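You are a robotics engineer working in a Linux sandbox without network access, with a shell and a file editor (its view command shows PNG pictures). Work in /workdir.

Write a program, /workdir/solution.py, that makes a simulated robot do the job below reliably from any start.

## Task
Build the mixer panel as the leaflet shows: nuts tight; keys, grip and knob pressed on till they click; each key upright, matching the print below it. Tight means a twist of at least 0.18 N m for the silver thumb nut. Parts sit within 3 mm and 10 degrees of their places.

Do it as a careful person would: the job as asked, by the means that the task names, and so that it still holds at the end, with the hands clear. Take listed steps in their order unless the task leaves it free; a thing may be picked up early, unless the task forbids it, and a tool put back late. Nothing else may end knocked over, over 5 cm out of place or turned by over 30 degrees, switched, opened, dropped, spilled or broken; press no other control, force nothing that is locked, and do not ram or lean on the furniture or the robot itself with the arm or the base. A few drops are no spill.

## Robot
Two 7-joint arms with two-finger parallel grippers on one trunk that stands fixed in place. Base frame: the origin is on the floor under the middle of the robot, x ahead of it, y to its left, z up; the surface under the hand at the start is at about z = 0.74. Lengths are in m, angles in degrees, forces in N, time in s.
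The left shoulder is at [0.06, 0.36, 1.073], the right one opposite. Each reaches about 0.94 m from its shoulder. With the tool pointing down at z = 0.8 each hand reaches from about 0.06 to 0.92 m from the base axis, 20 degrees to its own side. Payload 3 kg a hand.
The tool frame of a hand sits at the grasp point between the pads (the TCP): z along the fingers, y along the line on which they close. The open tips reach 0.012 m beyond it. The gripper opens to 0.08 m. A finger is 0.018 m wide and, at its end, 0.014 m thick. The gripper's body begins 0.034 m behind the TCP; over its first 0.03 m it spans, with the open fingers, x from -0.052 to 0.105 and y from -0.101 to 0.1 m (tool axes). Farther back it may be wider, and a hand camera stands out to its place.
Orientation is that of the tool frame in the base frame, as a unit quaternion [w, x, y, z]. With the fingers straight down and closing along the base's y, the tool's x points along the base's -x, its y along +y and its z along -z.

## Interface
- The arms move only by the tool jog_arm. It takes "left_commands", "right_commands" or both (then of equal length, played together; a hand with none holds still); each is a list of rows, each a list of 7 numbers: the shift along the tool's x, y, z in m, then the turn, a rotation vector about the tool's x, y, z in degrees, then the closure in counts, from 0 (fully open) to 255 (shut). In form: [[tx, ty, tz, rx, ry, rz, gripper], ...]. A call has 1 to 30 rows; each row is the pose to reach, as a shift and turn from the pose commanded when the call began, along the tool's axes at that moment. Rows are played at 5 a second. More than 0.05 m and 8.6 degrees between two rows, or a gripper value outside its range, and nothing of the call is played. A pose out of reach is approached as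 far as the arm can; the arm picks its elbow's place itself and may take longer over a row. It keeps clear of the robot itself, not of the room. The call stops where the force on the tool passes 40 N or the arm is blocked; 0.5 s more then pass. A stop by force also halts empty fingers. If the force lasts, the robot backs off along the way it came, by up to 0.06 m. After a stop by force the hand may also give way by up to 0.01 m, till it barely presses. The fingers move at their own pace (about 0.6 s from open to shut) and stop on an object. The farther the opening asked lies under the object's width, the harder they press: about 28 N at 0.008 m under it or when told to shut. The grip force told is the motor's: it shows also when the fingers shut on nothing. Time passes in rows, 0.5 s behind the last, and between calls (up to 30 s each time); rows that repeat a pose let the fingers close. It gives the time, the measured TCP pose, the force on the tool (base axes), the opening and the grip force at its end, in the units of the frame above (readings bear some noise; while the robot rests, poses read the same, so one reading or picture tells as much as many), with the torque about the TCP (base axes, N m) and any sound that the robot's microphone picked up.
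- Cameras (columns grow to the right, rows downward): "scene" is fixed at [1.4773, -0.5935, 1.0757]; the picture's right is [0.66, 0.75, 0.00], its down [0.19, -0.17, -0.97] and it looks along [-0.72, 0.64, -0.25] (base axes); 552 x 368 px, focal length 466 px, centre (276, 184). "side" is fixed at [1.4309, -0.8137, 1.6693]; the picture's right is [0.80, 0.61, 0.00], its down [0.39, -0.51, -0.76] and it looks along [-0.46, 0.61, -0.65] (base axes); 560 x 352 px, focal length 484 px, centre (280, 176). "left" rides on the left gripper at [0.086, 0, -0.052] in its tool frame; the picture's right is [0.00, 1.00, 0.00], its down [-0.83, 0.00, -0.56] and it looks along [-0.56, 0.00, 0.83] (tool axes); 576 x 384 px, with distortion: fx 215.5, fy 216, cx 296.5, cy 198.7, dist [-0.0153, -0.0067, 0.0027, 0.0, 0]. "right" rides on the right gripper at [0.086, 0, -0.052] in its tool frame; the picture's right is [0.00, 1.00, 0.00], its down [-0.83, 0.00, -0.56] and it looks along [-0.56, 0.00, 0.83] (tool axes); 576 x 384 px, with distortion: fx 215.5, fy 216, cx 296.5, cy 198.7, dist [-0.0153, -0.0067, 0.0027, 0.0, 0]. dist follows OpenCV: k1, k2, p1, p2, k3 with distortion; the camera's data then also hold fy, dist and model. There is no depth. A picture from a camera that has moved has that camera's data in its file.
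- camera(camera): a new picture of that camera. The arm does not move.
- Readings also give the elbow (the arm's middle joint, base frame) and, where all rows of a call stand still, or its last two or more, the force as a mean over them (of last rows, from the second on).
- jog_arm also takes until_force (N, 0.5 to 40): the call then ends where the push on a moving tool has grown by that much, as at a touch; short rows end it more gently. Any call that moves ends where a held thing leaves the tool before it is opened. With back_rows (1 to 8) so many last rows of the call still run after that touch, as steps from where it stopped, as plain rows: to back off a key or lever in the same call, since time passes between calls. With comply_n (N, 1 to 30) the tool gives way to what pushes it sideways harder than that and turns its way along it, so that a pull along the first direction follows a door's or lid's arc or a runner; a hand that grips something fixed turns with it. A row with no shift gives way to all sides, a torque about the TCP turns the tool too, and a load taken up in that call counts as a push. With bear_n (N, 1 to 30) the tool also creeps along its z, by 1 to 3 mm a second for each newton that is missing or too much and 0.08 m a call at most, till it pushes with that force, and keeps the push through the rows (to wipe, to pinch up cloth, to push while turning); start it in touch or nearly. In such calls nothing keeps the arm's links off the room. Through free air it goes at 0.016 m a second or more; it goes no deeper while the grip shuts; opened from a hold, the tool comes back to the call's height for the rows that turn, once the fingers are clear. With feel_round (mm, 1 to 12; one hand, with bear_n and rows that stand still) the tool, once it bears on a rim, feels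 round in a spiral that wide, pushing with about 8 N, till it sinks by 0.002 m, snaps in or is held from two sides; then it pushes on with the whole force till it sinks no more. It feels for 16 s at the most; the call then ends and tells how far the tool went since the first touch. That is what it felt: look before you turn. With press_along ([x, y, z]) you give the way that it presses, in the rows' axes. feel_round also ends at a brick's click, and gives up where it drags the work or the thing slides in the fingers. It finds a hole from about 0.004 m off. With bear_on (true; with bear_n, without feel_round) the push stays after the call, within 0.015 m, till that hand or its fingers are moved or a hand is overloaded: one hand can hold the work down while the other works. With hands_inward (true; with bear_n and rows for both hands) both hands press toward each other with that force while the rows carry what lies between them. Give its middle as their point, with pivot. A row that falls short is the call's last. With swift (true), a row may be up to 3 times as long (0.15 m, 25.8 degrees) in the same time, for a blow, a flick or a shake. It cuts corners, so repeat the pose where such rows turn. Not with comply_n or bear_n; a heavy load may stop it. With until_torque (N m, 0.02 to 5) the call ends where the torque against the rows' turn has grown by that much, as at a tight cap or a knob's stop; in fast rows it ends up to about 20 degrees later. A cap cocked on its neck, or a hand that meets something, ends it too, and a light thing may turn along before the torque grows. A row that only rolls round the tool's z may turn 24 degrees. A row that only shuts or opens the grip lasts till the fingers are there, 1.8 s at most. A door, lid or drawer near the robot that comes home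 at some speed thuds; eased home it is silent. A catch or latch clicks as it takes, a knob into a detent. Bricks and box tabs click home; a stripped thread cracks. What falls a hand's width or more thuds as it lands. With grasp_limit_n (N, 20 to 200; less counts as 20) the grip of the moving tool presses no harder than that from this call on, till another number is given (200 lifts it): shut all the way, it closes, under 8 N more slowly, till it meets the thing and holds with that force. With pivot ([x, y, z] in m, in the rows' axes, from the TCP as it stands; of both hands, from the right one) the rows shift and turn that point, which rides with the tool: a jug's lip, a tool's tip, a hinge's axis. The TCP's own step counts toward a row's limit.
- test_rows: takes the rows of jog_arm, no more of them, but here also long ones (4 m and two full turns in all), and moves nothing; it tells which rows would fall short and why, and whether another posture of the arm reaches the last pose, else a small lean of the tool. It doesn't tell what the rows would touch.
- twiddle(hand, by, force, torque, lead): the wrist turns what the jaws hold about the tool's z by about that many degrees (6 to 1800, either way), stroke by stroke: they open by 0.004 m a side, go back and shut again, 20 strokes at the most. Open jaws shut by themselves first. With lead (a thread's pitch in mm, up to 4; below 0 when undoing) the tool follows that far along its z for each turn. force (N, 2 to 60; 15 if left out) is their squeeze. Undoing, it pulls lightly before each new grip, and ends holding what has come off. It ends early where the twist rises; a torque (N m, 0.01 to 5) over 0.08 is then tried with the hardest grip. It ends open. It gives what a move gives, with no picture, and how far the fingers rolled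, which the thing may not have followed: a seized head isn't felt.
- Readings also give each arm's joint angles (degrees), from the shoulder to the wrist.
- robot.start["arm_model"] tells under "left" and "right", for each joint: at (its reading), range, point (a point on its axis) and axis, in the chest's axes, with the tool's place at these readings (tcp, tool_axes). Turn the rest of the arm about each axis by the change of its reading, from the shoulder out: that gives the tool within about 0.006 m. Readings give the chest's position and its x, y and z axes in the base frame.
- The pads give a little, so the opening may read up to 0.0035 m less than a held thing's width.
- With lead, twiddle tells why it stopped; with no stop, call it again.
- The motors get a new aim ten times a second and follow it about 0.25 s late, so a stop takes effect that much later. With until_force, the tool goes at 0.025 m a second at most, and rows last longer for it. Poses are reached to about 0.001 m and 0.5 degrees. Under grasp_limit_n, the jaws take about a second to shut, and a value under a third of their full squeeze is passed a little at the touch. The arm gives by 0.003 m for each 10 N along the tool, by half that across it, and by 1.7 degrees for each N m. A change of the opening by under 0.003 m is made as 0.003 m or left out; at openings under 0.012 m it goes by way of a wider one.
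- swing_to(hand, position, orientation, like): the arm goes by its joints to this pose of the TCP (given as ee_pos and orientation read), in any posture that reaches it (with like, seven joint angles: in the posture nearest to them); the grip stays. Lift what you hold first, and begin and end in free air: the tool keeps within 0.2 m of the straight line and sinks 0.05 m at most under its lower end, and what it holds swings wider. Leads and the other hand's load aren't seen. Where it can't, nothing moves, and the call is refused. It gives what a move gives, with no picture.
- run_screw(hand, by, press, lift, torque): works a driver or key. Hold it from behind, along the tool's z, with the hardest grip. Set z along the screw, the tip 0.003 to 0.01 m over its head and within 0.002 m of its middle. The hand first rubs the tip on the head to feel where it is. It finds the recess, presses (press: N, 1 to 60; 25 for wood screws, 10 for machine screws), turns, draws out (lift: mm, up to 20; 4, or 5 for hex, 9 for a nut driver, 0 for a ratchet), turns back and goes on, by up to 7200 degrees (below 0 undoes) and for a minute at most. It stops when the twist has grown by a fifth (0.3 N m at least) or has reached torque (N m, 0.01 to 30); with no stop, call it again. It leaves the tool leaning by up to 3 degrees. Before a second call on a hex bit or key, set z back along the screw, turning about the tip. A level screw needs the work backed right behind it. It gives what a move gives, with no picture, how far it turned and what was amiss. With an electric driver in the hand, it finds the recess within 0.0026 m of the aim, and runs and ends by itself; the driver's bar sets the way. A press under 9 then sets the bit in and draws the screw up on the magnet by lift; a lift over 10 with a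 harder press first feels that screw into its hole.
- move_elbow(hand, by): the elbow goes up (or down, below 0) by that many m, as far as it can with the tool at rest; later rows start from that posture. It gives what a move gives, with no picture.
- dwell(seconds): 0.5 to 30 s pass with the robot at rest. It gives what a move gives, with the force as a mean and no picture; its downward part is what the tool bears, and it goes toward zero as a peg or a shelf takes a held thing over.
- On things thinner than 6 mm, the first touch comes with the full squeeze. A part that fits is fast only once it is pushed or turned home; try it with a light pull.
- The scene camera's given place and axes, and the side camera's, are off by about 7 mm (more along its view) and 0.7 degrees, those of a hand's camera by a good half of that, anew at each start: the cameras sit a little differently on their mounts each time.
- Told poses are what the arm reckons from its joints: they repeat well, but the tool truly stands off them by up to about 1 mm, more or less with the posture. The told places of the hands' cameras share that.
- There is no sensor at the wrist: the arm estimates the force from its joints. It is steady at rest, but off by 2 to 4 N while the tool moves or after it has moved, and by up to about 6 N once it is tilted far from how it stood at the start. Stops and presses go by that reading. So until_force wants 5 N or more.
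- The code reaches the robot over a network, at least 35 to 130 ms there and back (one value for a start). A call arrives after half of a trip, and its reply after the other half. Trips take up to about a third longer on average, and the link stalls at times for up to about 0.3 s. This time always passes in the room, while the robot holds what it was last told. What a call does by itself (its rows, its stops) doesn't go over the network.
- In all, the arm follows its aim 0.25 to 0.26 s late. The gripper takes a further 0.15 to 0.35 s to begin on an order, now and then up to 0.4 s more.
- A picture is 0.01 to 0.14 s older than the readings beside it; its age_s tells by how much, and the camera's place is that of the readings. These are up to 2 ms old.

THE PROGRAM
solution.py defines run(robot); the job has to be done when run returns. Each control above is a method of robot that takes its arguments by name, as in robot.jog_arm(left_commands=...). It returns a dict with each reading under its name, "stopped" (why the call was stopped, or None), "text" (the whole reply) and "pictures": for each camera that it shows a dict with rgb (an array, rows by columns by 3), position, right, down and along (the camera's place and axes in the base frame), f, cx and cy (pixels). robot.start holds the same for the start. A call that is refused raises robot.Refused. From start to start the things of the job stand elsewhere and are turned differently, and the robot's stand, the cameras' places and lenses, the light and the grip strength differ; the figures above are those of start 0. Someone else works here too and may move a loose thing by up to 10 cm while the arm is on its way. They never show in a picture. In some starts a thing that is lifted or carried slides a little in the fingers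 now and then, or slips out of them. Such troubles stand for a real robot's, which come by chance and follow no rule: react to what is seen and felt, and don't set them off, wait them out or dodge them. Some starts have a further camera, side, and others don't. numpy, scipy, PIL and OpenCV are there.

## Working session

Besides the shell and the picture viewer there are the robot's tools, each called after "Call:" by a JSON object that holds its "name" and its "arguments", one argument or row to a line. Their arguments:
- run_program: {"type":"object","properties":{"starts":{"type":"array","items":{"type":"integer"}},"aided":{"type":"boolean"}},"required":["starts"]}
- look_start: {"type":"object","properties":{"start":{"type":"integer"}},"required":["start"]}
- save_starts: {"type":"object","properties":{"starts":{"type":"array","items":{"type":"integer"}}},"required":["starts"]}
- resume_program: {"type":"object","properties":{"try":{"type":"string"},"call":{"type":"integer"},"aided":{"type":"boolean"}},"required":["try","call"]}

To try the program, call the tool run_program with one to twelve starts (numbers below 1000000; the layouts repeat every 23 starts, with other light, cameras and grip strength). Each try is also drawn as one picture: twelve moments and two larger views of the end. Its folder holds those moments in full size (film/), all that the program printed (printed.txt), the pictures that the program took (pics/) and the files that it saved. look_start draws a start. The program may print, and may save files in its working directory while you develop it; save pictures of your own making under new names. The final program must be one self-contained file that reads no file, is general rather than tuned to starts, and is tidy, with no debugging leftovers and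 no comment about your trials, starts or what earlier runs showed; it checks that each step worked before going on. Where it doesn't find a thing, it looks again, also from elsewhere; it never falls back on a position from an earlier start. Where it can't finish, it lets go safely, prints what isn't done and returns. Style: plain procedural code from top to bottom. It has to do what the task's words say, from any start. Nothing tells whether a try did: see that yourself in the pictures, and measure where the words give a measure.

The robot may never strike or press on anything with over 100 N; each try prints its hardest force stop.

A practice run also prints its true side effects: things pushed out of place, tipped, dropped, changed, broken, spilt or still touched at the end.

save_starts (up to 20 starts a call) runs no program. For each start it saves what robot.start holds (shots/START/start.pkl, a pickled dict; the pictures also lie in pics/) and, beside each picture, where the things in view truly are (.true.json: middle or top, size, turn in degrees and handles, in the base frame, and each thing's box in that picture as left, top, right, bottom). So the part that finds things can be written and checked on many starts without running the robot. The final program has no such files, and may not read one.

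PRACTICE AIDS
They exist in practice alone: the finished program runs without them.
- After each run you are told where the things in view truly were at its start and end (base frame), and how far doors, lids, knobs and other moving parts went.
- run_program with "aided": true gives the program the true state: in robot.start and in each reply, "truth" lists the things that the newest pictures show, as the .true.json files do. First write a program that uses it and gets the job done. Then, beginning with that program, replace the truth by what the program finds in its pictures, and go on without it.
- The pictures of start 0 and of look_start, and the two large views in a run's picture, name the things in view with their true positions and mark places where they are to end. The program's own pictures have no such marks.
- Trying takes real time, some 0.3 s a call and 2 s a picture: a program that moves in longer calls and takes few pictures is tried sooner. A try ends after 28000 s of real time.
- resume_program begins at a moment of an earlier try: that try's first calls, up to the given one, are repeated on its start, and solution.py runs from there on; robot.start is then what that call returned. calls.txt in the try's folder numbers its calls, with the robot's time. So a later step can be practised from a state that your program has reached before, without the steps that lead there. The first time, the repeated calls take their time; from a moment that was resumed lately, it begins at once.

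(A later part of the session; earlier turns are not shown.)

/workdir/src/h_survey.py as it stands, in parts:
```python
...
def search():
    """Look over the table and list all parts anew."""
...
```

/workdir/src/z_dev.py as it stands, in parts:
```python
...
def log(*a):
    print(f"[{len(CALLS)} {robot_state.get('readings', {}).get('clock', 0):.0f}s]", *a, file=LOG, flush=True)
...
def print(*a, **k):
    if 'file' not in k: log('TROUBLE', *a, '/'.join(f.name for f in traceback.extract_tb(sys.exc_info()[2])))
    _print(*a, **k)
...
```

Call:
{"name": "run_program", "arguments": {
  "starts": [53,56,58,46,50,52,54,57,59,61,63,64]
}}

```text
start 53: the program ran to its end; ended at 1783 s after 574 calls; force stops 0; side effects: none; picture: runs/027_start53/film.png
truly, at the start (base frame, m): panel chassis middle [0.669, 0.006, 0.76], turned 84.0 degrees; circuit board middle [0.782, -0.414, 0.763], turned 2.0 degrees; face plate middle [0.823, 0.405, 0.752], turned -19.0 degrees; silver thumb nut middle [0.621, 0.243, 0.748], turned 20.0 degrees; silver thumb nut middle [0.481, 0.196, 0.748], turned 152.0 degrees; silver thumb nut middle [0.584, 0.345, 0.748], turned -170.0 degrees; silver thumb nut middle [0.473, 0.021, 0.748], turned -94.0 degrees; red key cap middle [0.612, -0.187, 0.748], turned 127.0 degrees; red key cap middle [0.692, -0.245, 0.748], turned -100.0 degrees; red key cap middle [0.516, -0.117, 0.748], turned 108.0 degrees; red key cap middle [0.526, -0.257, 0.748], turned 2.0 degrees; green key cap middle [0.482, -0.368, 0.748], turned 118.0 degrees; green key cap middle [0.461, -0.119, 0.748], turned 166.0 degrees; green key cap middle [0.489, -0.044, 0.748], turned 30.0 degrees; green key cap middle [0.528, -0.53, 0.748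], turned 54.0 degrees; white key cap middle [0.481, -0.327, 0.748], turned -45.0 degrees
truly, at the end (base frame, m): panel chassis middle [0.668, 0.006, 0.76], turned 84.0 degrees; circuit board middle [0.669, 0.005, 0.781], turned 84.0 degrees; face plate middle [0.668, 0.006, 0.778], turned 84.0 degrees; silver thumb nut middle [0.597, -0.115, 0.777], turned -27.0 degrees; silver thumb nut middle [0.738, 0.128, 0.777], turned 149.0 degrees; silver thumb nut middle [0.623, 0.139, 0.777], turned 167.0 degrees; silver thumb nut middle [0.713, -0.127, 0.777], turned 16.0 degrees; red key cap middle [0.656, -0.084, 0.775], turned 85.0 degrees; red key cap middle [0.659, -0.052, 0.775], turned 84.0 degrees; red key cap middle [0.662, -0.02, 0.775], turned 84.0 degrees; red key cap middle [0.665, 0.012, 0.775], turned 84.0 degrees; green key cap middle [0.695, -0.088, 0.775], turned 85.0 degrees; green key cap middle [0.699, -0.056, 0.775], turned 85.0 degrees; green key cap middle [0.702, -0.024, 0.775], turned 85.0 degrees; green key cap middle [0.705, 0.008, 0.775], turned 85.0 degrees; white key cap middle [0.674, 0.095, 0.775], turned 84.0 degrees
steps 20 calls 574

start 56: the program ran to its end; ended at 2319 s after 894 calls; force stops 0; side effects: none; picture: runs/027_start56/film.png
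truly, at the start (base frame, m): panel chassis middle [0.715, 0.16, 0.76], turned 90.0 degrees; circuit board middle [0.785, -0.166, 0.763], turned -2.0 degrees; face plate middle [0.828, 0.533, 0.752], turned -114.0 degrees; silver thumb nut middle [0.596, 0.366, 0.748], turned 108.0 degrees; silver thumb nut middle [0.539, 0.116, 0.748], turned 37.0 degrees; silver thumb nut middle [0.647, 0.4, 0.748], turned -115.0 degrees; silver thumb nut middle [0.597, 0.494, 0.748], turned -92.0 degrees; red key cap middle [0.889, 0.057, 0.748], turned -29.0 degrees; red key cap middle [0.584, 0.11, 0.748], turned -159.0 degrees; red key cap middle [0.468, -0.139, 0.748], turned -13.0 degrees; red key cap middle [0.572, 0.259, 0.748], turned -43.0 degrees; green key cap middle [0.846, 0.139, 0.748], turned 50.0 degrees; green key cap middle [0.59, 0.026, 0.748], turned -11.0 degrees; green key cap middle [0.584, -0.1, 0.748], turned 159.0 degrees; green key cap middle [0.613, -0.053, 0.748], turned -11.0 degrees; white key cap middle [0.688, -0.047, 0.748], turned 3.0 degrees
truly, at the end (base frame, m): panel chassis middle [0.745, 0.486, 0.76], turned 93.0 degrees; circuit board middle [0.746, 0.486, 0.781], turned 92.0 degrees; face plate middle [0.745, 0.486, 0.778], turned 92.0 degrees; silver thumb nut middle [0.693, 0.356, 0.777], turned 89.0 degrees; silver thumb nut middle [0.809, 0.361, 0.777], turned -66.0 degrees; silver thumb nut middle [0.798, 0.617, 0.777], turned -120.0 degrees; silver thumb nut middle [0.682, 0.612, 0.777], turned -125.0 degrees; red key cap middle [0.746, 0.396, 0.775], turned 92.0 degrees; red key cap middle [0.745, 0.428, 0.775], turned 92.0 degrees; red key cap middle [0.743, 0.46, 0.775], turned 93.0 degrees; red key cap middle [0.742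, 0.492, 0.775], turned 92.0 degrees; green key cap middle [0.786, 0.397, 0.775], turned 92.0 degrees; green key cap middle [0.785, 0.429, 0.775], turned 93.0 degrees; green key cap middle [0.783, 0.461, 0.775], turned 92.0 degrees; green key cap middle [0.782, 0.493, 0.775], turned 93.0 degrees; white key cap middle [0.688, -0.047, 0.748], turned 3.0 degrees
no hand can bring the red 1 to its place
the green 1 does not click
the panel is not where it was
no green part is in sight
no green part is in sight
no green part is in sight
no green part is in sight
no green part is in sight
giving up. Not done: pressing on a green part, pressing on a yellow part, pressing on a white part, pressing on a knob part, pressing on a grip part.
steps 15 calls 894

start 58: the program ran to its end; ended at 2546 s after 964 calls; force stops 0; side effects: none; picture: runs/027_start58/film.png
truly, at the start (base frame, m): panel chassis middle [0.843, 0.073, 0.76], turned 79.0 degrees; circuit board middle [0.956, -0.283, 0.763], turned -101.0 degrees; face plate middle [0.917, 0.418, 0.752], turned -101.0 degrees; silver thumb nut middle [0.68, 0.352, 0.748], turned -3.0 degrees; silver thumb nut middle [0.666, 0.104, 0.748], turned 114.0 degrees; silver thumb nut middle [0.622, 0.169, 0.748], turned -25.0 degrees; silver thumb nut middle [0.687, 0.164, 0.748], turned -98.0 degrees; red key cap middle [0.756, -0.146, 0.748], turned 106.0 degrees; red key cap middle [0.785, -0.285, 0.748], turned 9.0 degrees; red key cap middle [0.59, -0.174, 0.748], turned -10.0 degrees; red key cap middle [0.692, -0.301, 0.748], turned -150.0 degrees; green key cap middle [0.762, -0.365, 0.748], turned -20.0 degrees; green key cap middle [0.677, -0.065, 0.748], turned -71.0 degrees; green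 key cap middle [0.692, -0.404, 0.748], turned -84.0 degrees; green key cap middle [0.61, 0.043, 0.748], turned -165.0 degrees; white key cap middle [0.671, -0.257, 0.748], turned -71.0 degrees
truly, at the end (base frame, m): panel chassis middle [0.729, 0.221, 0.76], turned 87.0 degrees; circuit board middle [0.73, 0.219, 0.781], turned 87.0 degrees; face plate middle [0.729, 0.22, 0.778], turned 87.0 degrees; silver thumb nut middle [0.677, 0.351, 0.777], turned -22.0 degrees; silver thumb nut middle [0.665, 0.095, 0.777], turned 132.0 degrees; silver thumb nut middle [0.78, 0.09, 0.777], turned 78.0 degrees; silver thumb nut middle [0.793, 0.346, 0.777], turned -82.0 degrees; red key cap middle [0.721, 0.13, 0.775], turned 87.0 degrees; red key cap middle [0.723, 0.162, 0.775], turned 87.0 degrees; red key cap middle [0.724, 0.194, 0.775], turned 87.0 degrees; red key cap middle [0.726, 0.226, 0.775], turned 87.0 degrees; green key cap middle [0.761, 0.128, 0.775], turned 87.0 degrees; green key cap middle [0.763, 0.16, 0.775], turned 87.0 degrees; green key cap middle [0.764, 0.192, 0.775], turned 88.0 degrees; green key cap middle [0.766, 0.224, 0.775], turned 87.0 degrees; white key cap middle [0.73, 0.31, 0.775], turned 87.0 degrees
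the panel is not where it was
the left hand does not get to its place
the left hand does not get to its place
the left hand does not get to its place
the left hand does not get to its place
no hand can bring the grip to its place
no hand can bring the grip to its place
no hand can bring the grip to its place
no hand can bring the grip to its place
no hand can bring the grip to its place
giving up. Not done: pressing on a grip part.
steps 19 calls 964

start 46: the program ran to its end; ended at 2172 s after 772 calls; force stops 1, the hardest at 58 N; side effects: none; picture: runs/027_start46/film.png
truly, at the start (base frame, m): panel chassis middle [0.771, 0.117, 0.76], turned 91.0 degrees; circuit board middle [0.87, -0.234, 0.763], turned 46.0 degrees; face plate middle [0.888, 0.472, 0.752], turned 136.0 degrees; silver thumb nut middle [0.543, 0.352, 0.748], turned -43.0 degrees; silver thumb nut middle [0.571, 0.087, 0.748], turned 155.0 degrees; silver thumb nut middle [0.65, 0.3, 0.748], turned -3.0 degrees; silver thumb nut middle [0.533, 0.487, 0.748], turned 114.0 degrees; red key cap middle [0.632, -0.089, 0.748], turned 114.0 degrees; red key cap middle [0.565, -0.215, 0.748], turned 177.0 degrees; red key cap middle [0.589, 0.031, 0.748], turned 153.0 degrees; red key cap middle [0.634, 0.08, 0.748], turned 138.0 degrees; green key cap middle [0.635, -0.041, 0.748], turned -115.0 degrees; green key cap middle [0.569, 0.203, 0.748], turned -141.0 degrees; green key cap middle [0.604, -0.357, 0.748], turned 45.0 degrees; green key cap middle [0.612, -0.185, 0.748], turned 154.0 degrees; white key cap middle [0.632, -0.141, 0.748], turned -104.0 degrees
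truly, at the end (base frame, m): panel chassis middle [0.709, 0.212, 0.76], turned 94.0 degrees; circuit board middle [0.709, 0.212, 0.781], turned 94.0 degrees; face plate middle [0.709, 0.212, 0.778], turned 93.0 degrees; silver thumb nut middle [0.775, 0.088, 0.777], turned -86.0 degrees; silver thumb nut middle [0.642, 0.336, 0.777], turned 40.0 degrees; silver thumb nut middle [0.659, 0.08, 0.777], turned -44.0 degrees; silver thumb nut middle [0.758, 0.344, 0.777], turned 103.0 degrees; red key cap middle [0.711, 0.122, 0.775], turned 93.0 degrees; red key cap middle [0.709, 0.154, 0.775], turned 93.0 degrees; red key cap middle [0.707, 0.186, 0.775], turned 94.0 degrees; red key cap middle [0.705, 0.218, 0.775], turned 93.0 degrees; green key cap middle [0.751, 0.125, 0.775], turned 94.0 degrees; green key cap middle [0.749, 0.157, 0.775], turned 93.0 degrees; green key cap middle [0.747, 0.189, 0.775], turned 92.0 degrees; green key cap middle [0.745, 0.221, 0.775], turned 93.0 degrees; white key cap middle [0.699, 0.302, 0.775], turned 94.0 degrees
steps 20 calls 772

start 50: the program ran to its end; ended at 1829 s after 604 calls; force stops 1, the hardest at 40 N; side effects: none; picture: runs/027_start50/film.png
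truly, at the start (base frame, m): panel chassis middle [0.506, -0.232, 0.76], turned 177.0 degrees; circuit board middle [0.518, 0.089, 0.763], turned 104.0 degrees; face plate middle [0.679, -0.664, 0.752], turned -82.0 degrees; silver thumb nut middle [0.678, -0.354, 0.748], turned -18.0 degrees; silver thumb nut middle [0.619, -0.35, 0.748], turned 152.0 degrees; silver thumb nut middle [0.497, -0.428, 0.748], turned -134.0 degrees; silver thumb nut middle [0.781, -0.364, 0.748], turned -54.0 degrees; red key cap middle [0.751, 0.076, 0.748], turned -149.0 degrees; red key cap middle [0.702, 0.319, 0.748], turned -34.0 degrees; red key cap middle [0.795, -0.198, 0.748], turned 82.0 degrees; red key cap middle [0.777, 0.294, 0.748], turned -88.0 degrees; green key cap middle [0.696, -0.257, 0.748], turned 10.0 degrees; green key cap middle [0.746, -0.111, 0.748], turned -139.0 degrees; green key cap middle [0.838, 0.134, 0.748], turned -138.0 degrees; green key cap middle [0.833, -0.007, 0.748], turned -163.0 degrees; white key cap middle [0.796, 0.032, 0.748], turned -180.0 degrees
truly, at the end (base frame, m): panel chassis middle [0.515, -0.232, 0.76], turned 174.0 degrees; circuit board middle [0.515, -0.233, 0.781], turned 174.0 degrees; face plate middle [0.515, -0.232, 0.778], turned 174.0 degrees; silver thumb nut middle [0.394, -0.161, 0.777], turned -15.0 degrees; silver thumb nut middle [0.649, -0.188, 0.777], turned 104.0 degrees; silver thumb nut middle [0.637, -0.304, 0.777], turned -118.0 degrees; silver thumb nut middle [0.382, -0.277, 0.777], turned -108.0 degrees; red key cap middle [0.604, -0.246, 0.775], turned 175.0 degrees; red key cap middle [0.572, -0.243, 0.775], turned 174.0 degrees; red key cap middle [0.54, -0.24, 0.775], turned 175.0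 degrees; red key cap middle [0.508, -0.236, 0.775], turned 174.0 degrees; green key cap middle [0.608, -0.206, 0.775], turned 174.0 degrees; green key cap middle [0.576, -0.203, 0.775], turned 174.0 degrees; green key cap middle [0.544, -0.2, 0.775], turned 174.0 degrees; green key cap middle [0.512, -0.196, 0.775], turned 174.0 degrees; white key cap middle [0.425, -0.228, 0.775], turned 174.0 degrees
the board is not where it was
the green 1 does not click
steps 20 calls 604

start 52: the program ran to its end; ended at 1824 s after 618 calls; force stops 0; side effects: none; picture: runs/027_start52/film.png
truly, at the start (base frame, m): panel chassis middle [0.745, 0.023, 0.76], turned 163.0 degrees; circuit board middle [0.81, -0.372, 0.763], turned 104.0 degrees; face plate middle [0.815, 0.323, 0.752], turned -140.0 degrees; silver thumb nut middle [0.396, 0.284, 0.748], turned 96.0 degrees; silver thumb nut middle [0.499, 0.235, 0.748], turned -40.0 degrees; silver thumb nut middle [0.436, 0.348, 0.748], turned 158.0 degrees; silver thumb nut middle [0.543, 0.343, 0.748], turned 71.0 degrees; red key cap middle [0.654, -0.337, 0.748], turned 46.0 degrees; red key cap middle [0.567, -0.136, 0.748], turned -30.0 degrees; red key cap middle [0.62, -0.211, 0.748], turned -70.0 degrees; red key cap middle [0.502, -0.244, 0.748], turned -136.0 degrees; green key cap middle [0.53, -0.336, 0.748], turned -166.0 degrees; green key cap middle [0.742, -0.162, 0.748], turned 10.0 degrees; green key cap middle [0.384, -0.256, 0.748], turned 82.0 degrees; green key cap middle [0.626, -0.295, 0.748], turned 94.0 degrees; white key cap middle [0.507, -0.045, 0.748], turned 19.0 degrees
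truly, at the end (base frame, m): panel chassis middle [0.661, 0.027, 0.76], turned 112.0 degrees; circuit board middle [0.661, 0.027, 0.781], turned 112.0 degrees; face plate middle [0.661, 0.027, 0.778], turned 112.0 degrees; silver thumb nut middle [0.667, 0.167, 0.777], turned 33.0 degrees; silver thumb nut middle [0.762, -0.07, 0.777], turned 173.0 degrees; silver thumb nut middle [0.559, 0.124, 0.777], turned -59.0 degrees; silver thumb nut middle [0.655, -0.114, 0.777], turned 17.0 degrees; red key cap middle [0.691, -0.058, 0.775], turned 112.0 degrees; red key cap middle [0.679, -0.028, 0.775], turned 112.0 degrees; red key cap middle [0.667, 0.002, 0.775], turned 112.0 degrees; red key cap middle [0.655, 0.031, 0.775], turned 112.0 degrees; green key cap middle [0.729, -0.043, 0.775], turned 111.0 degrees; green key cap middle [0.717, -0.013, 0.775], turned 112.0 degrees; green key cap middle [0.705, 0.017, 0.775], turned 112.0 degrees; green key cap middle [0.693, 0.046, 0.775], turned 112.0 degrees; white key cap middle [0.624, 0.109, 0.775], turned 112.0 degrees
steps 20 calls 618

start 54: the program ran to its end; ended at 1730 s after 571 calls; force stops 0; side effects: none; picture: runs/027_start54/film.png
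truly, at the start (base frame, m): panel chassis middle [0.414, -0.137, 0.76], turned -28.0 degrees; circuit board middle [0.462, 0.127, 0.763], turned 179.0 degrees; face plate middle [0.484, -0.471, 0.752], turned -172.0 degrees; silver thumb nut middle [0.766, -0.367, 0.748], turned 67.0 degrees; silver thumb nut middle [0.749, -0.237, 0.748], turned 129.0 degrees; silver thumb nut middle [0.715, -0.158, 0.748], turned 143.0 degrees; silver thumb nut middle [0.714, -0.464, 0.748], turned 33.0 degrees; red key cap middle [0.784, 0.197, 0.748], turned 35.0 degrees; red key cap middle [0.692, 0.123, 0.748], turned -24.0 degrees; red key cap middle [0.751, 0.306, 0.748], turned -114.0 degrees; red key cap middle [0.695, -0.062, 0.748], turned -134.0 degrees; green key cap middle [0.792, 0.06, 0.748], turned 87.0 degrees; green key cap middle [0.694, 0.078, 0.748], turned 179.0 degrees; green key cap middle [0.65, 0.04, 0.748], turned -126.0 degrees; green key cap middle [0.638, 0.086, 0.748], turned 156.0 degrees; white key cap middle [0.77, -0.055, 0.748], turned 37.0 degrees
truly, at the end (base frame, m): panel chassis middle [0.41, -0.134, 0.76], turned -29.0 degrees; circuit board middle [0.409, -0.134, 0.781], turned -29.0 degrees; face plate middle [0.41, -0.134, 0.778], turned -29.0 degrees; silver thumb nut middle [0.495, -0.246, 0.777], turned 72.0 degrees; silver thumb nut middle [0.326, -0.021, 0.777], turned 145.0 degrees; silver thumb nut middle [0.27, -0.123, 0.777], turned 160.0 degrees; silver thumb nut middle [0.551, -0.145, 0.777], turned 65.0 degrees; red key cap middle [0.332, -0.087, 0.775], turned -28.0 degrees; red key cap middle [0.36, -0.103, 0.775], turned -29.0 degrees; red key cap middle [0.388, -0.118, 0.775], turned -28.0 degrees; red key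 cap middle [0.416, -0.133, 0.775], turned -29.0 degrees; green key cap middle [0.313, -0.122, 0.775], turned -29.0 degrees; green key cap middle [0.341, -0.138, 0.775], turned -29.0 degrees; green key cap middle [0.369, -0.153, 0.775], turned -28.0 degrees; green key cap middle [0.397, -0.168, 0.775], turned -29.0 degrees; white key cap middle [0.49, -0.174, 0.775], turned -29.0 degrees
the grip is not between the fingers
steps 20 calls 571

start 57: the program ran to its end; ended at 1969 s after 670 calls; force stops 0; side effects: none; picture: runs/027_start57/film.png
truly, at the start (base frame, m): panel chassis middle [0.715, -0.032, 0.76], turned -177.0 degrees; circuit board middle [0.728, -0.352, 0.763], turned 68.0 degrees; face plate middle [0.696, 0.339, 0.752], turned -3.0 degrees; silver thumb nut middle [0.549, 0.102, 0.748], turned 177.0 degrees; silver thumb nut middle [0.719, 0.18, 0.748], turned 0.0 degrees; silver thumb nut middle [0.816, 0.124, 0.748], turned 41.0 degrees; silver thumb nut middle [0.482, 0.403, 0.748], turned 139.0 degrees; red key cap middle [0.479, -0.364, 0.748], turned 83.0 degrees; red key cap middle [0.466, -0.258, 0.748], turned 5.0 degrees; red key cap middle [0.533, -0.341, 0.748], turned 127.0 degrees; red key cap middle [0.495, 0.065, 0.748], turned 5.0 degrees; green key cap middle [0.68, -0.151, 0.748], turned -13.0 degrees; green key cap middle [0.555, -0.193, 0.748], turned 82.0 degrees; green key cap middle [0.554, -0.396, 0.748], turned -147.0 degrees; green key cap middle [0.53, -0.255, 0.748], turned 12.0 degrees; white key cap middle [0.458, -0.304, 0.748], turned -174.0 degrees
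truly, at the end (base frame, m): panel chassis middle [0.651, 0.016, 0.76], turned 118.0 degrees; circuit board middle [0.652, 0.015, 0.781], turned 118.0 degrees; face plate middle [0.652, 0.015, 0.778], turned 118.0 degrees; silver thumb nut middle [0.642, 0.156, 0.777], turned 116.0 degrees; silver thumb nut middle [0.66, -0.125, 0.777], turned -24.0 degrees; silver thumb nut middle [0.762, -0.07, 0.777], turned 24.0 degrees; silver thumb nut middle [0.539, 0.101, 0.777], turned -113.0 degrees; red key cap middle [0.691, -0.066, 0.775], turned 118.0 degrees; red key cap middle [0.676, -0.038, 0.775], turned 118.0 degrees; red key cap middle [0.661, -0.01, 0.775], turned 118.0 degrees; red key cap middle [0.646, 0.019, 0.775], turned 118.0 degrees; green key cap middle [0.726, -0.047, 0.775], turned 118.0 degrees; green key cap middle [0.711, -0.019, 0.775], turned 117.0 degrees; green key cap middle [0.696, 0.009, 0.775], turned 118.0 degrees; green key cap middle [0.681, 0.038, 0.775], turned 118.0 degrees; white key cap middle [0.606, 0.093, 0.775], turned 118.0 degrees
steps 20 calls 670

start 59: the program ran to its end; ended at 2076 s after 715 calls; force stops 0; side effects: none; picture: runs/027_start59/film.png
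truly, at the start (base frame, m): panel chassis middle [0.782, 0.171, 0.76], turned -162.0 degrees; circuit board middle [0.775, -0.243, 0.763], turned 130.0 degrees; face plate middle [0.693, 0.443, 0.752], turned -16.0 degrees; silver thumb nut middle [0.494, 0.375, 0.748], turned -114.0 degrees; silver thumb nut middle [0.556, 0.029, 0.748], turned -65.0 degrees; silver thumb nut middle [0.485, 0.188, 0.748], turned -86.0 degrees; silver thumb nut middle [0.554, 0.102, 0.748], turned 142.0 degrees; red key cap middle [0.568, -0.147, 0.748], turned -118.0 degrees; red key cap middle [0.463, -0.2, 0.748], turned -4.0 degrees; red key cap middle [0.562, -0.393, 0.748], turned -84.0 degrees; red key cap middle [0.505, -0.032, 0.748], turned 143.0 degrees; green key cap middle [0.358, -0.157, 0.748], turned -139.0 degrees; green key cap middle [0.657, -0.008, 0.748], turned 121.0 degrees; green key cap middle [0.589, -0.019, 0.748], turned 81.0 degrees; green key cap middle [0.583, -0.072, 0.748], turned 89.0 degrees; white key cap middle [0.525, -0.203, 0.748], turned 82.0 degrees
truly, at the end (base frame, m): panel chassis middle [0.67, 0.185, 0.76], turned -129.0 degrees; circuit board middle [0.669, 0.185, 0.781], turned -129.0 degrees; face plate middle [0.669, 0.185, 0.778], turned -130.0 degrees; silver thumb nut middle [0.633, 0.05, 0.777], turned -152.0 degrees; silver thumb nut middle [0.544, 0.124, 0.777], turned -73.0 degrees; silver thumb nut middle [0.706, 0.321, 0.777], turned 66.0 degrees; silver thumb nut middle [0.796, 0.247, 0.777], turned 142.0 degrees; red key cap middle [0.729, 0.252, 0.775], turned -130.0 degrees; red key cap middle [0.709, 0.227, 0.775], turned -131.0 degrees; red key cap middle [0.689, 0.202, 0.775], turned -130.0 degrees;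 red key cap middle [0.668, 0.178, 0.775], turned -130.0 degrees; green key cap middle [0.699, 0.277, 0.775], turned -130.0 degrees; green key cap middle [0.678, 0.252, 0.775], turned -130.0 degrees; green key cap middle [0.658, 0.228, 0.775], turned -130.0 degrees; green key cap middle [0.638, 0.203, 0.775], turned -130.0 degrees; white key cap middle [0.615, 0.113, 0.775], turned -130.0 degrees
the right hand finds no clear way
no hand can bring the green 1 to its place
no hand can bring the green 1 to its place
no hand can bring the green 1 to its place
no hand can bring the green 1 to its place
steps 20 calls 715

start 61: the program ran to its end; ended at 1589 s after 467 calls; force stops 0; side effects: none; picture: runs/027_start61/film.png
truly, at the start (base frame, m): panel chassis middle [0.843, -0.09, 0.76], turned 165.0 degrees; circuit board middle [0.9, -0.354, 0.763], turned 15.0 degrees; face plate middle [0.817, 0.241, 0.752], turned -7.0 degrees; silver thumb nut middle [0.693, 0.082, 0.748], turned 159.0 degrees; silver thumb nut middle [0.562, 0.109, 0.748], turned 85.0 degrees; silver thumb nut middle [0.589, 0.042, 0.748], turned -12.0 degrees; silver thumb nut middle [0.523, 0.235, 0.748], turned 144.0 degrees; red key cap middle [0.658, -0.345, 0.748], turned -148.0 degrees; red key cap middle [0.491, -0.391, 0.748], turned 21.0 degrees; red key cap middle [0.564, -0.119, 0.748], turned -85.0 degrees; red key cap middle [0.664, -0.449, 0.748], turned -47.0 degrees; green key cap middle [0.596, -0.28, 0.748], turned -120.0 degrees; green key cap middle [0.74, 0.09, 0.748], turned 69.0 degrees; green key cap middle [0.715, -0.231, 0.748], turned -2.0 degrees; green key cap middle [0.674, -0.261, 0.748], turned -145.0 degrees; white key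 cap middle [0.638, -0.095, 0.748], turned 58.0 degrees
truly, at the end (base frame, m): panel chassis middle [0.704, -0.047, 0.76], turned 96.0 degrees; circuit board middle [0.705, -0.046, 0.781], turned 96.0 degrees; face plate middle [0.705, -0.046, 0.778], turned 96.0 degrees; silver thumb nut middle [0.632, 0.074, 0.777], turned 140.0 degrees; silver thumb nut middle [0.661, -0.18, 0.777], turned -62.0 degrees; silver thumb nut middle [0.776, -0.167, 0.777], turned 165.0 degrees; silver thumb nut middle [0.747, 0.087, 0.777], turned -58.0 degrees; red key cap middle [0.664, -0.544, 0.748], turned 165.0 degrees; red key cap middle [0.474, -0.408, 0.748], turned 91.0 degrees; red key cap middle [0.704, -0.072, 0.775], turned 96.0 degrees; red key cap middle [0.769, -0.514, 0.748], turned -15.0 degrees; green key cap middle [0.596, -0.28, 0.748], turned -120.0 degrees; green key cap middle [0.785, 0.37, 0.748], turned 90.0 degrees; green key cap middle [0.715, -0.231, 0.748], turned -2.0 degrees; green key cap middle [0.674, -0.261, 0.748], turned -145.0 degrees; white key cap middle [0.709, -0.5, 0.748], turned -15.0 degrees
the red 2 is not between the fingers
no hand can bring the red 2 to its place
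no hand can bring the red 2 to its place
no hand can bring the red 2 to its place
no hand can bring the red 2 to its place
no hand can bring the red 2 to its place
giving up. Not done: pressing on a red part, pressing on a red part, pressing on a red part, pressing on a green part, pressing on a green part, pressing on a green part, pressing on a green part, pressing on a yellow part, pressing on a white part, pressing on a knob part, pressing on a grip part.
steps 9 calls 467

start 63: the program ran to its end; ended at 2356 s after 886 calls; force stops 0; side effects: none; picture: runs/027_start63/film.png
truly, at the start (base frame, m): panel chassis middle [0.827, -0.006, 0.76], turned 132.0 degrees; circuit board middle [0.769, -0.379, 0.763], turned 83.0 degrees; face plate middle [0.835, 0.281, 0.752], turned 172.0 degrees; silver thumb nut middle [0.594, -0.068, 0.748], turned -121.0 degrees; silver thumb nut middle [0.647, 0.187, 0.748], turned 84.0 degrees; silver thumb nut middle [0.632, 0.252, 0.748], turned -57.0 degrees; silver thumb nut middle [0.643, 0.467, 0.748], turned -56.0 degrees; red key cap middle [0.595, -0.128, 0.748], turned 100.0 degrees; red key cap middle [0.431, -0.263, 0.748], turned -123.0 degrees; red key cap middle [0.588, -0.343, 0.748], turned -115.0 degrees; red key cap middle [0.545, 0.041, 0.748], turned -57.0 degrees; green key cap middle [0.642, -0.288, 0.748], turned -89.0 degrees; green key cap middle [0.507, -0.314, 0.748], turned -57.0 degrees; green key cap middle [0.593, -0.394, 0.748], turned -18.0 degrees; green key cap middle [0.526, -0.18, 0.748], turned -13.0 degrees; white key cap middle [0.535, -0.386, 0.748], turned 2.0 degrees
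truly, at the end (base frame, m): panel chassis middle [0.703, 0.005, 0.76], turned 106.0 degrees; circuit board middle [0.703, 0.004, 0.781], turned 106.0 degrees; face plate middle [0.702, 0.005, 0.778], turned 106.0 degrees; silver thumb nut middle [0.793, -0.103, 0.777], turned -141.0 degrees; silver thumb nut middle [0.682, -0.134, 0.777], turned 69.0 degrees; silver thumb nut middle [0.723, 0.144, 0.777], turned -64.0 degrees; silver thumb nut middle [0.612, 0.112, 0.777], turned -96.0 degrees; red key cap middle [0.724, -0.084, 0.775], turned 106.0 degrees; red key cap middle [0.715, -0.053, 0.775], turned 106.0 degrees; red key cap middle [0.707, -0.022, 0.775], turned 106.0 degrees; red key cap middle [0.698, 0.009, 0.775], turned 106.0 degrees; green key cap middle [0.763, -0.073, 0.775], turned 106.0 degrees; green key cap middle [0.754, -0.042, 0.775], turned 106.0 degrees; green key cap middle [0.745, -0.011, 0.775], turned 106.0 degrees; green key cap middle [0.736, 0.019, 0.775], turned 106.0 degrees; white key cap middle [0.675, 0.089, 0.775], turned 106.0 degrees
the right hand was stopped on its way: stopped in row 15 (right hand): the held thing left the tool; the commanded pose is now the measured one
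no hand can bring the red 2 to its place
no hand can bring the red 2 to its place
no hand can bring the red 2 to its place
the right hand was stopped on its way: stopped in row 3 (right hand): the held thing left the tool; the commanded pose is now the measured one
the right hand was stopped on its way: stopped in row 6 (right hand): the held thing left the tool; the commanded pose is now the measured one
the fallen part is not between the fingers
the left hand was stopped on its way: stopped in row 4 (left hand): the held thing left the tool; the commanded pose is now the measured one
the right hand was stopped on its way: stopped in row 20 (right hand): the held thing left the tool; the commanded pose is now the measured one
steps 20 calls 886

start 64: the program ran to its end; ended at 2250 s after 852 calls; force stops 0; side effects: none; picture: runs/027_start64/film.png
truly, at the start (base frame, m): panel chassis middle [0.845, 0.011, 0.76], turned -83.0 degrees; circuit board middle [0.832, -0.403, 0.763], turned 73.0 degrees; face plate middle [0.81, 0.332, 0.752], turned 40.0 degrees; silver thumb nut middle [0.585, -0.002, 0.748], turned 62.0 degrees; silver thumb nut middle [0.722, 0.062, 0.748], turned -98.0 degrees; silver thumb nut middle [0.473, 0.29, 0.748], turned -147.0 degrees; silver thumb nut middle [0.659, 0.003, 0.748], turned 140.0 degrees; red key cap middle [0.561, -0.233, 0.748], turned 177.0 degrees; red key cap middle [0.788, -0.178, 0.748], turned 170.0 degrees; red key cap middle [0.601, -0.234, 0.748], turned 111.0 degrees; red key cap middle [0.686, -0.129, 0.748], turned -15.0 degrees; green key cap middle [0.656, -0.332, 0.748], turned 179.0 degrees; green key cap middle [0.536, -0.416, 0.748], turned -157.0 degrees; green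 key cap middle [0.666, -0.213, 0.748], turned 54.0 degrees; green key cap middle [0.742, -0.208, 0.748], turned -99.0 degrees; white key cap middle [0.642, -0.049, 0.748], turned 68.0 degrees
truly, at the end (base frame, m): panel chassis middle [0.678, -0.008, 0.76], turned -85.0 degrees; circuit board middle [0.679, -0.008, 0.781], turned -85.0 degrees; face plate middle [0.678, -0.008, 0.778], turned -85.0 degrees; silver thumb nut middle [0.748, -0.13, 0.777], turned -175.0 degrees; silver thumb nut middle [0.609, 0.114, 0.777], turned -106.0 degrees; silver thumb nut middle [0.632, -0.141, 0.777], turned -163.0 degrees; silver thumb nut middle [0.724, 0.125, 0.777], turned 132.0 degrees; red key cap middle [0.675, 0.081, 0.775], turned -85.0 degrees; red key cap middle [0.678, 0.05, 0.775], turned -85.0 degrees; red key cap middle [0.681, 0.018, 0.775], turned -85.0 degrees; red key cap middle [0.684, -0.014, 0.775], turned -85.0 degrees; green key cap middle [0.635, 0.078, 0.775], turned -85.0 degrees; green key cap middle [0.638, 0.046, 0.775], turned -85.0 degrees; green key cap middle [0.641, 0.014, 0.775], turned -85.0 degrees; green key cap middle [0.644, -0.018, 0.775], turned -85.0 degrees; white key cap middle [0.692, -0.098, 0.775], turned -85.0 degrees
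the left hand was stopped on its way: stopped in row 7 (left hand): the held thing left the tool; the commanded pose is now the measured one
the green 4 does not click
the right hand was stopped on its way: stopped in row 3 (right hand): the held thing left the tool; the commanded pose is now the measured one
the left hand was stopped on its way: stopped in row 5 (left hand): the held thing left the tool; the commanded pose is now the measured one
the left hand was stopped on its way: stopped in row 4 (left hand): the held thing left the tool; the commanded pose is now the measured one
steps 20 calls 852
```

```bash
cd /workdir; grep -c LEANT runs/027_*/log.txt; n=$(grep -n "does not click" runs/027_start56/log.txt | cut -d: -f1); sed -n "$((n-22)),$((n+26))p" runs/027_start56/log.txt | cut -c1-290 | sed "s/'press_along': \[[^]]*\]//"
```

```text
runs/027_start46/log.txt:0
runs/027_start50/log.txt:0
runs/027_start52/log.txt:0
runs/027_start53/log.txt:0
runs/027_start54/log.txt:0
runs/027_start56/log.txt:0
runs/027_start57/log.txt:0
runs/027_start58/log.txt:0
runs/027_start59/log.txt:0
runs/027_start61/log.txt:0
runs/027_start63/log.txt:0
runs/027_start64/log.txt:0
[409 1385s] jog_arm left 5 g/take/slide  [785.9, 400.0, 787.7] F [1.6, 0.3, -0.3] o 0.0177 22.9  
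[409 1387s] >> take ('green 1', 'left', 0, np.float64(1.9), [0.3, -0.5, 0.3, 0.0, -5.7, 0.1]) 11.0s
[410 1387s] jog_arm left 15 press_on/bring_over/travel  [735.4, 96.4, 801.0] F [1.7, 1.4, 0.4] o 0.0177 22.5  
[411 1390s] camera left attempt/press_on/bring_over/look
[411 1390s] >> measure_panel [708.9, 189.5, 740.0] y84.3 t0.0 0.0s
[412 1390s] jog_arm left 2 press_on/bring_over/slide  [735.6, 95.6, 801.2] F [0.6, 1.5, -0.1] o 0.0177 23.3  
[413 1392s] jog_arm left 9 press_on/g/lower {'until_force': 8} [736.3, 95.7, 786.7] F [1.7, 0.9, 0.5] o 0.0177 23.0 STOP stopped in row 9 (left hand): the force on the tool changed by as much as was asked; the commanded pose now lies on the row's line, as far along as the tool got {'stoppe
       left joints allow a turn about the tool's z of: [150.0, -210.0] | stopped in row 9 (left hand): the force on the tool changed by as much as was asked; the commanded pose now lies on the row's line, as far along as the tool got
[413 1394s] >> lower 1.0 5.4s
[414 1394s] jog_arm left 8 attempt/press_on/bear_down {'bear_n': 28, } [736.8, 95.7, 786.6] F [-12.1, 7.1, 28.0] o 0.0177 22.6  
       left joints allow a turn about the tool's z of: [150.0, -210.0]
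[415 1396s] jog_arm left 2 press_on/ease_sideways/slide  [736.7, 95.7, 786.6] F [-5.6, 4.5, 25.7] o 0.0177 23.2  
[416 1397s] jog_arm left 8 attempt/press_on/bear_down {'bear_n': 28, } [736.7, 95.7, 786.5] F [-6.5, 4.9, 28.1] o 0.0177 23.2  
       left joints allow a turn about the tool's z of: [150.0, -210.0]
[417 1399s] jog_arm left 2 press_on/ease_sideways/slide  [736.6, 95.7, 786.5] F [-2.7, 2.2, 26.3] o 0.0177 22.7  
[418 1400s] jog_arm left 8 attempt/press_on/bear_down {'bear_n': 30, } [736.6, 95.7, 786.5] F [-4.6, 3.0, 29.8] o 0.0177 23.1  
       left joints allow a turn about the tool's z of: [150.0, -210.0]
[419 1402s] jog_arm left 2 attempt/press_on/slide  [736.1, 95.5, 784.3] F [-6.8, 3.1, 30.0] o 0.018 23.0  
[420 1403s] jog_arm left 2 press_on/ease_sideways/slide  [736.1, 95.5, 784.3] F [-3.3, 2.5, 29.0] o 0.0177 23.1  
[421 1404s] jog_arm left 8 attempt/press_on/bear_down {'bear_n': 30, } [736.1, 95.4, 784.3] F [-3.2, 2.6, 29.3] o 0.0177 22.7  
       left joints allow a turn about the tool's z of: [150.0, -220.0]
[422 1406s] jog_arm left 2 attempt/press_on/slide  [736.0, 95.4, 784.1] F [-5.2, 3.3, 32.6] o 0.0177 22.9  
[422 1408s] TROUBLE the green 1 does not click attempt/press_on
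[423 1408s] jog_arm left 8 attempt/free_hand/slide  [731.6, 96.9, 788.8] F [5.3, -1.0, -7.9] o 0.0177 22.9  {'heard': 'snap'}
[424 1410s] jog_arm left 16 g/put_down/travel  [785.1, 398.8, 791.8] F [0.2, -3.8, -4.1] o 0.0177 23.2  
[425 1414s] jog_arm left 2 g/put_down/travel  [786.3, 399.1, 788.7] F [-2.5, -4.1, 4.5] o 0.018 23.4  
[426 1414s] jog_arm left 9 put_down/g/lower {'until_force': 8} [786.1, 399.4, 791.5] F [-0.9, -0.6, -3.7] o 0.018 22.9 STOP stopped in row 3 (left hand): the force on the tool changed by as much as was asked; the commanded pose now lies on the row's line, as far along as the tool got {'sto
       left joints allow a turn about the tool's z of: [130.0, -240.0] | stopped in row 3 (left hand): the force on the tool changed by as much as was asked; the commanded pose now lies on the row's line, as far along as the tool got
[426 1416s] >> lower 33.8 3.1s
[427 1416s] jog_arm left 3 put_down/let_go/set_jaws  [785.4, 398.8, 792.7] F [0.1, -0.4, 0.9] o 0.0279 0.1  
[428 1418s] jog_arm left 4 put_down/let_go/slide  [785.7, 402.2, 822.7] F [1.1, 0.3, -1.7] o 0.0279 0.1  
[428 1419s] >> put_down ('green 1', '[786.7, 399.7, 740.0] y89.2 t0.0') 26.2s
[428 1419s] >> plan_strokes [] 0.0s
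[429 1419s] jog_arm left 15 examine/look_from/travel  [594.9, -40.2, 817.4] F [1.0, 1.1, -0.4] o 0.0799 0.1  
[430 1424s] camera left g/examine/look_from/look
[430 1424s] >> measure_small ('green 2', '[590.1, 25.5, 740.0] y-11.0 t0.0') 0.2s
[430 1424s] >> examine ('green 2', 0, '[590.1, 25.5, 740.0] y-11.0 t0.0') 5.0s
[431 1424s] jog_arm left 17 inspect/look_from/travel  [546.2, 30.6, 809.8] F [1.5, 1.6, 0.2] o 0.0799 0.1  
[432 1429s] swing_to left 0 inspect/look_from/travel {'position': [0.5509738552091509, 0.02548287550950382, 0.8118979818208484], 'orientation': [0.0, 1.0, -6.123233995736766e-17, 0.0], 'like': [34.10591677167558, 32.6, 0.0, 117.8, -0.00409680934943286, 31.678019049907004, -146.352519343935
       
[433 1430s] camera left take/inspect/look_from/look
[433 1430s] >> measure_small ('green 2', '[590.1, 25.7, 740.0] y-12.7 t0.0') 0.4s
[434 1430s] jog_arm left 3 g/take/travel  [590.2, 26.3, 788.1] F [0.2, 1.3, -0.9] o 0.0384 0.1  
[435 1432s] jog_arm left 8 g/take/slide {'until_force': 14} [590.0, 25.5, 758.3] F [1.5, 0.6, 0.4] o 0.0384 0.0  
       left joints allow a turn about the tool's z of: [80.0, -310.0]
[436 1434s] jog_arm left 3 g/take/set_jaws  [590.0, 25.5, 758.3] F [1.7, 0.5, 0.4] o 0.0177 22.9  
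[437 1436s] jog_arm left 5 g/take/slide  [590.3, 25.6, 787.7] F [0.6, 0.4, -1.0] o 0.0177 22.9  
[437 1438s] >> take ('green 2', 'left', 0, np.float64(2.3), [0.0, 0.2, -0.3, -2.2, 1.8, 2.1]) 13.5s
[438 1438s] jog_arm left 18 press_on/bring_over/travel  [739.2, 127.8, 801.5] F [1.9, 0.8, -0.3] o 0.0177 23.0  
```

```bash
cd /workdir; cat > t41.py <<'E'
import re,glob,sys,collections
import numpy as np
for f in sorted(glob.glob('runs/024_*/log.txt')+glob.glob('runs/027_*/log.txt')):
    L=[l for l in open(f) if l.startswith('[')]
    out=[];name=None
    for i,l in enumerate(L):
        m=re.search(r">> take \('([^']+)', '(\w+)', (\d+)",l)
        if m: name=m[1]; tilt=m[3]
        if 'press_on/g/lower' in l:
            z0=float(re.search(r'\[([-\d.]+), ([-\d.]+), ([-\d.]+)\] F',l)[3]); low=float(L[i+1].split()[4]); n=0; z=z0; snap='snap' in l
            for k in L[i+2:]:
                if snap or 'let_go' in k or 'TROUBLE' in k: break
                n+=1; z=float(re.search(r'\[([-\d.]+), ([-\d.]+), ([-\d.]+)\] F',k)[3]); snap="'snap'" in k
            g=re.search(r' o [\d.]+ ([\d.]+)',l)[1]
            out.append(f"{name[0]}{name[-1]}{'t'+tilt if tilt!='0' else ''}:{low:.1f}>{low+z-z0:.1f}{'' if n==1 else '(%d)'%n}{'' if snap else '!'}")
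    print(f[5:16].replace('_start',':'),g,' '.join(out))
E
python3 t41.py
```

```text
024:24 25.8 r3:0.9>-0.6 r1:0.6>-0.7 r4:7.2>-0.7 r2:0.8>-0.3 g2:0.7>-0.6 g4:0.6>-0.6 g1:1.1>-3.4 g3:0.4>-0.6 yw:0.5>-0.5 we:4.0>4.0(0) kb:3.2>0.6 gp:4.6>2.9
024:25 28.2 r4:0.9>-0.6 r3:1.0>-0.5(5) r2:0.7>-0.6 r1:7.1>-0.8 g1:1.3>-0.7(5) g3:8.5>-0.5 g4:0.9>-0.6 g2:7.4>-0.1 yw:10.2>2.0 we:0.5>-0.6 kbt11:11.9>0.8 gp:5.2>3.7
024:26 27.7 r4:0.9>-0.5 r3:7.2>1.1 r1:1.5>0.5 r2:8.8>0.7 g4:8.0>-0.7 g2:0.7>-0.6 g1:5.5>-0.6 g3:5.4>-0.8 yw:1.0>-0.3 we:0.8>-0.6 kb:3.1>-0.1 gp:4.1>2.8
024:28 33.8 r3:0.6>-0.7 r4:0.5>-0.7 r1:1.1>0.2(7)! r1:0.8>-0.6 r2:0.6>-0.6 g1:0.4>-0.7 g2:0.8>-0.3 g3:0.7>-0.7 g4:0.5>-0.6 yw:0.6>-0.7 we:0.8>-0.5 kb:3.0>0.1 gp:4.3>2.9
024:30 33.8 
024:32 27.1 r1:1.1>-1.1 r4:0.8>-0.6 r3:0.6>-0.6 r2:7.3>-0.5 g4:0.6>-0.8 g1:0.6>-0.6 g3:6.8>-0.9 g2:0.7>-0.6 yw:0.3>-0.7 we:0.6>-0.8 kb:3.2>0.4 gp:4.1>2.6
024:33 37.0 r2:0.7>-0.5 r4:0.4>-0.6
024:35 37.0 
024:37 39.9 r4t11:0.5>-0.3 r3:0.6>-0.4 r2:0.8>-0.4 r1t11:0.7>-0.4 g1:0.7>-0.7 g4:0.5>-0.8 g2:0.3>-0.6 g3:0.5>-0.5 yw:-0.0>-1.4 we:7.4>-0.5 kbt11:11.6>1.3 gp:12.6>2.8
024:39 29.9 r1:-0.6>-0.6(0) r2:0.5>-0.5 r3:5.0>-0.8 r4:0.4>-0.7 g1:0.6>-0.8 g3:0.2>-0.7 g2:6.5>-0.5 g4:0.8>-0.5 yw:0.7>-0.5 we:0.5>-0.7 kb:9.6>1.9 gp:4.4>3.2
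024:42 29.2 r2:0.7>-0.7 r1:0.8>-0.4 r4:6.6>-0.3 r3:4.8>-0.5 g2:0.8>-0.5 g4:0.9>-0.1(6)! g4:0.8>-0.4 g3:0.8>-0.4 g1t11:0.9>-0.4 yw:3.9>3.9(0) we:1.0>-1.1 kb:3.4>-0.2 gp:13.1>3.1
024:43 27.0 r2t11:0.5>-0.8 r3:0.4>-0.6 r1:0.8>-0.8 r4:7.3>-0.8(2) g4:1.2>-0.7 g1:0.8>-0.4 g2:0.4>-0.6 g3:1.1>-0.5 yw:7.1>-0.7 we:0.6>-0.7 kb:3.5>-0.3 gp:4.0>3.1
027:46 44.2 r1:0.1>-0.9 r2t11:0.2>-0.6 r4:0.3>-1.0 r3:0.8>-0.4 g1:0.8>-0.5 g2:0.9>-0.1 g4:0.7>-0.6 g3t11:0.3>-0.7 yw:0.3>-0.8 we:4.8>-1.3 kb:3.0>1.9 gp:4.3>3.2
027:50 44.6 r3:0.4>-1.0 r1t11:6.6>-0.9 r2:0.5>-0.5 r4:6.9>-1.1 g1:1.3>0.4(8)! g1:0.8>-0.4 g2:0.2>-1.1 g4:0.4>-0.8 g3:0.5>-0.6 yw:0.7>-0.7 wet11:0.5>-0.7 kb:10.7>0.7 gp:12.1>2.4
027:52 36.4 r2:0.8>-0.4 r3:0.6>-0.4 r4:0.8>-0.4 r1:0.9>-0.3(8) g2:0.9>-0.9(6) g4:0.6>-0.7 g1:0.5>-0.9 g3:-0.1>-1.4 yw:4.9>-1.5 we:0.5>-0.6 kb:3.1>-0.3 gp:4.6>3.2
027:53 32.7 r3:0.7>-0.7 r1:0.9>-0.6 r2t11:0.3>-0.8 r4:0.3>-1.2 g3:0.5>-0.7 g2:7.1>-2.0(2) g1:0.7>-0.6 g4:6.9>-1.1 yw:0.7>-0.6 we:0.5>-1.2 kb:2.8>0.1 gp:12.5>3.0
027:54 29.9 r4:6.8>-1.0 r2:1.0>-0.5 r1:7.4>-0.6 r3:0.7>-0.7 g3:0.9>-0.3 g4:0.8>-0.6 g2:0.6>-0.7 g1:7.5>-0.4 yw:0.6>-0.6 wet11:-0.9>-0.9(0) kb:3.5>0.2 gp:12.7>2.8
027:56 22.4 r2:2.6>1.5 r4:0.6>-0.7 r1:0.6>-0.5 r3:0.6>-0.5 g1:1.0>-1.6(9)! g2:0.8>-0.3 g4:0.6>-0.4 g3:0.8>-0.3
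027:57 24.0 r4:4.6>-0.7 r2t11:1.0>-0.4 r3:0.9>-0.9 r1:5.8>-0.6 g1:0.6>-0.5 g2:0.7>-0.8 g4:6.4>-0.3 g3:0.0>0.0(0) yw:0.5>-0.7 we:1.1>-0.4 kb:3.6>-0.1 gp:4.5>2.9
027:58 34.2 r3:5.9>-0.7 r2:5.4>-0.5 r4:4.9>-0.6 r1:0.5>-0.9 g4:0.7>-0.6 g1:0.5>-0.8 g3:0.6>-0.6 g2:0.6>-0.4 yw:0.6>-0.7 we:0.7>-0.4 kb:3.4>0.4
027:59 40.0 r4t11:0.6>-0.6 r1:0.7>-0.4 r2:0.8>-0.6 r3:0.7>-0.2 g3:1.1>-0.1 g4:-0.2>-0.2(0) g2:0.8>-0.5 g1:7.7>-0.2(2) yw:7.1>-0.8 we:7.4>-0.5 kb:3.4>2.2 gp:4.4>2.9
027:61 37.8 r3:1.2>-0.2
027:63 35.8 r1:0.4>-0.9 r4:0.7>-0.6 r3:1.2>1.2(0) r2:0.6>-0.8 g4t11:0.7>-0.7 g1:0.2>-1.2 g2:0.3>-1.1 g3:0.4>-0.9 ywt11:0.8>-0.5 we:0.5>-0.7 kb:11.7>-0.1 gp:12.9>3.3
027:64 40.0 r3:0.9>-0.6 r1:0.5>-0.8 r4:0.4>-0.7 r2:0.6>-0.3 g3:0.7>-0.3 g4:0.9>0.4(9)! g4:0.6>-0.5 g1:0.9>-0.2 g2:7.0>-0.8 yw:0.4>-0.5 we:0.5>-0.5 kbt11:3.6>1.3 gp:4.4>3.4
```

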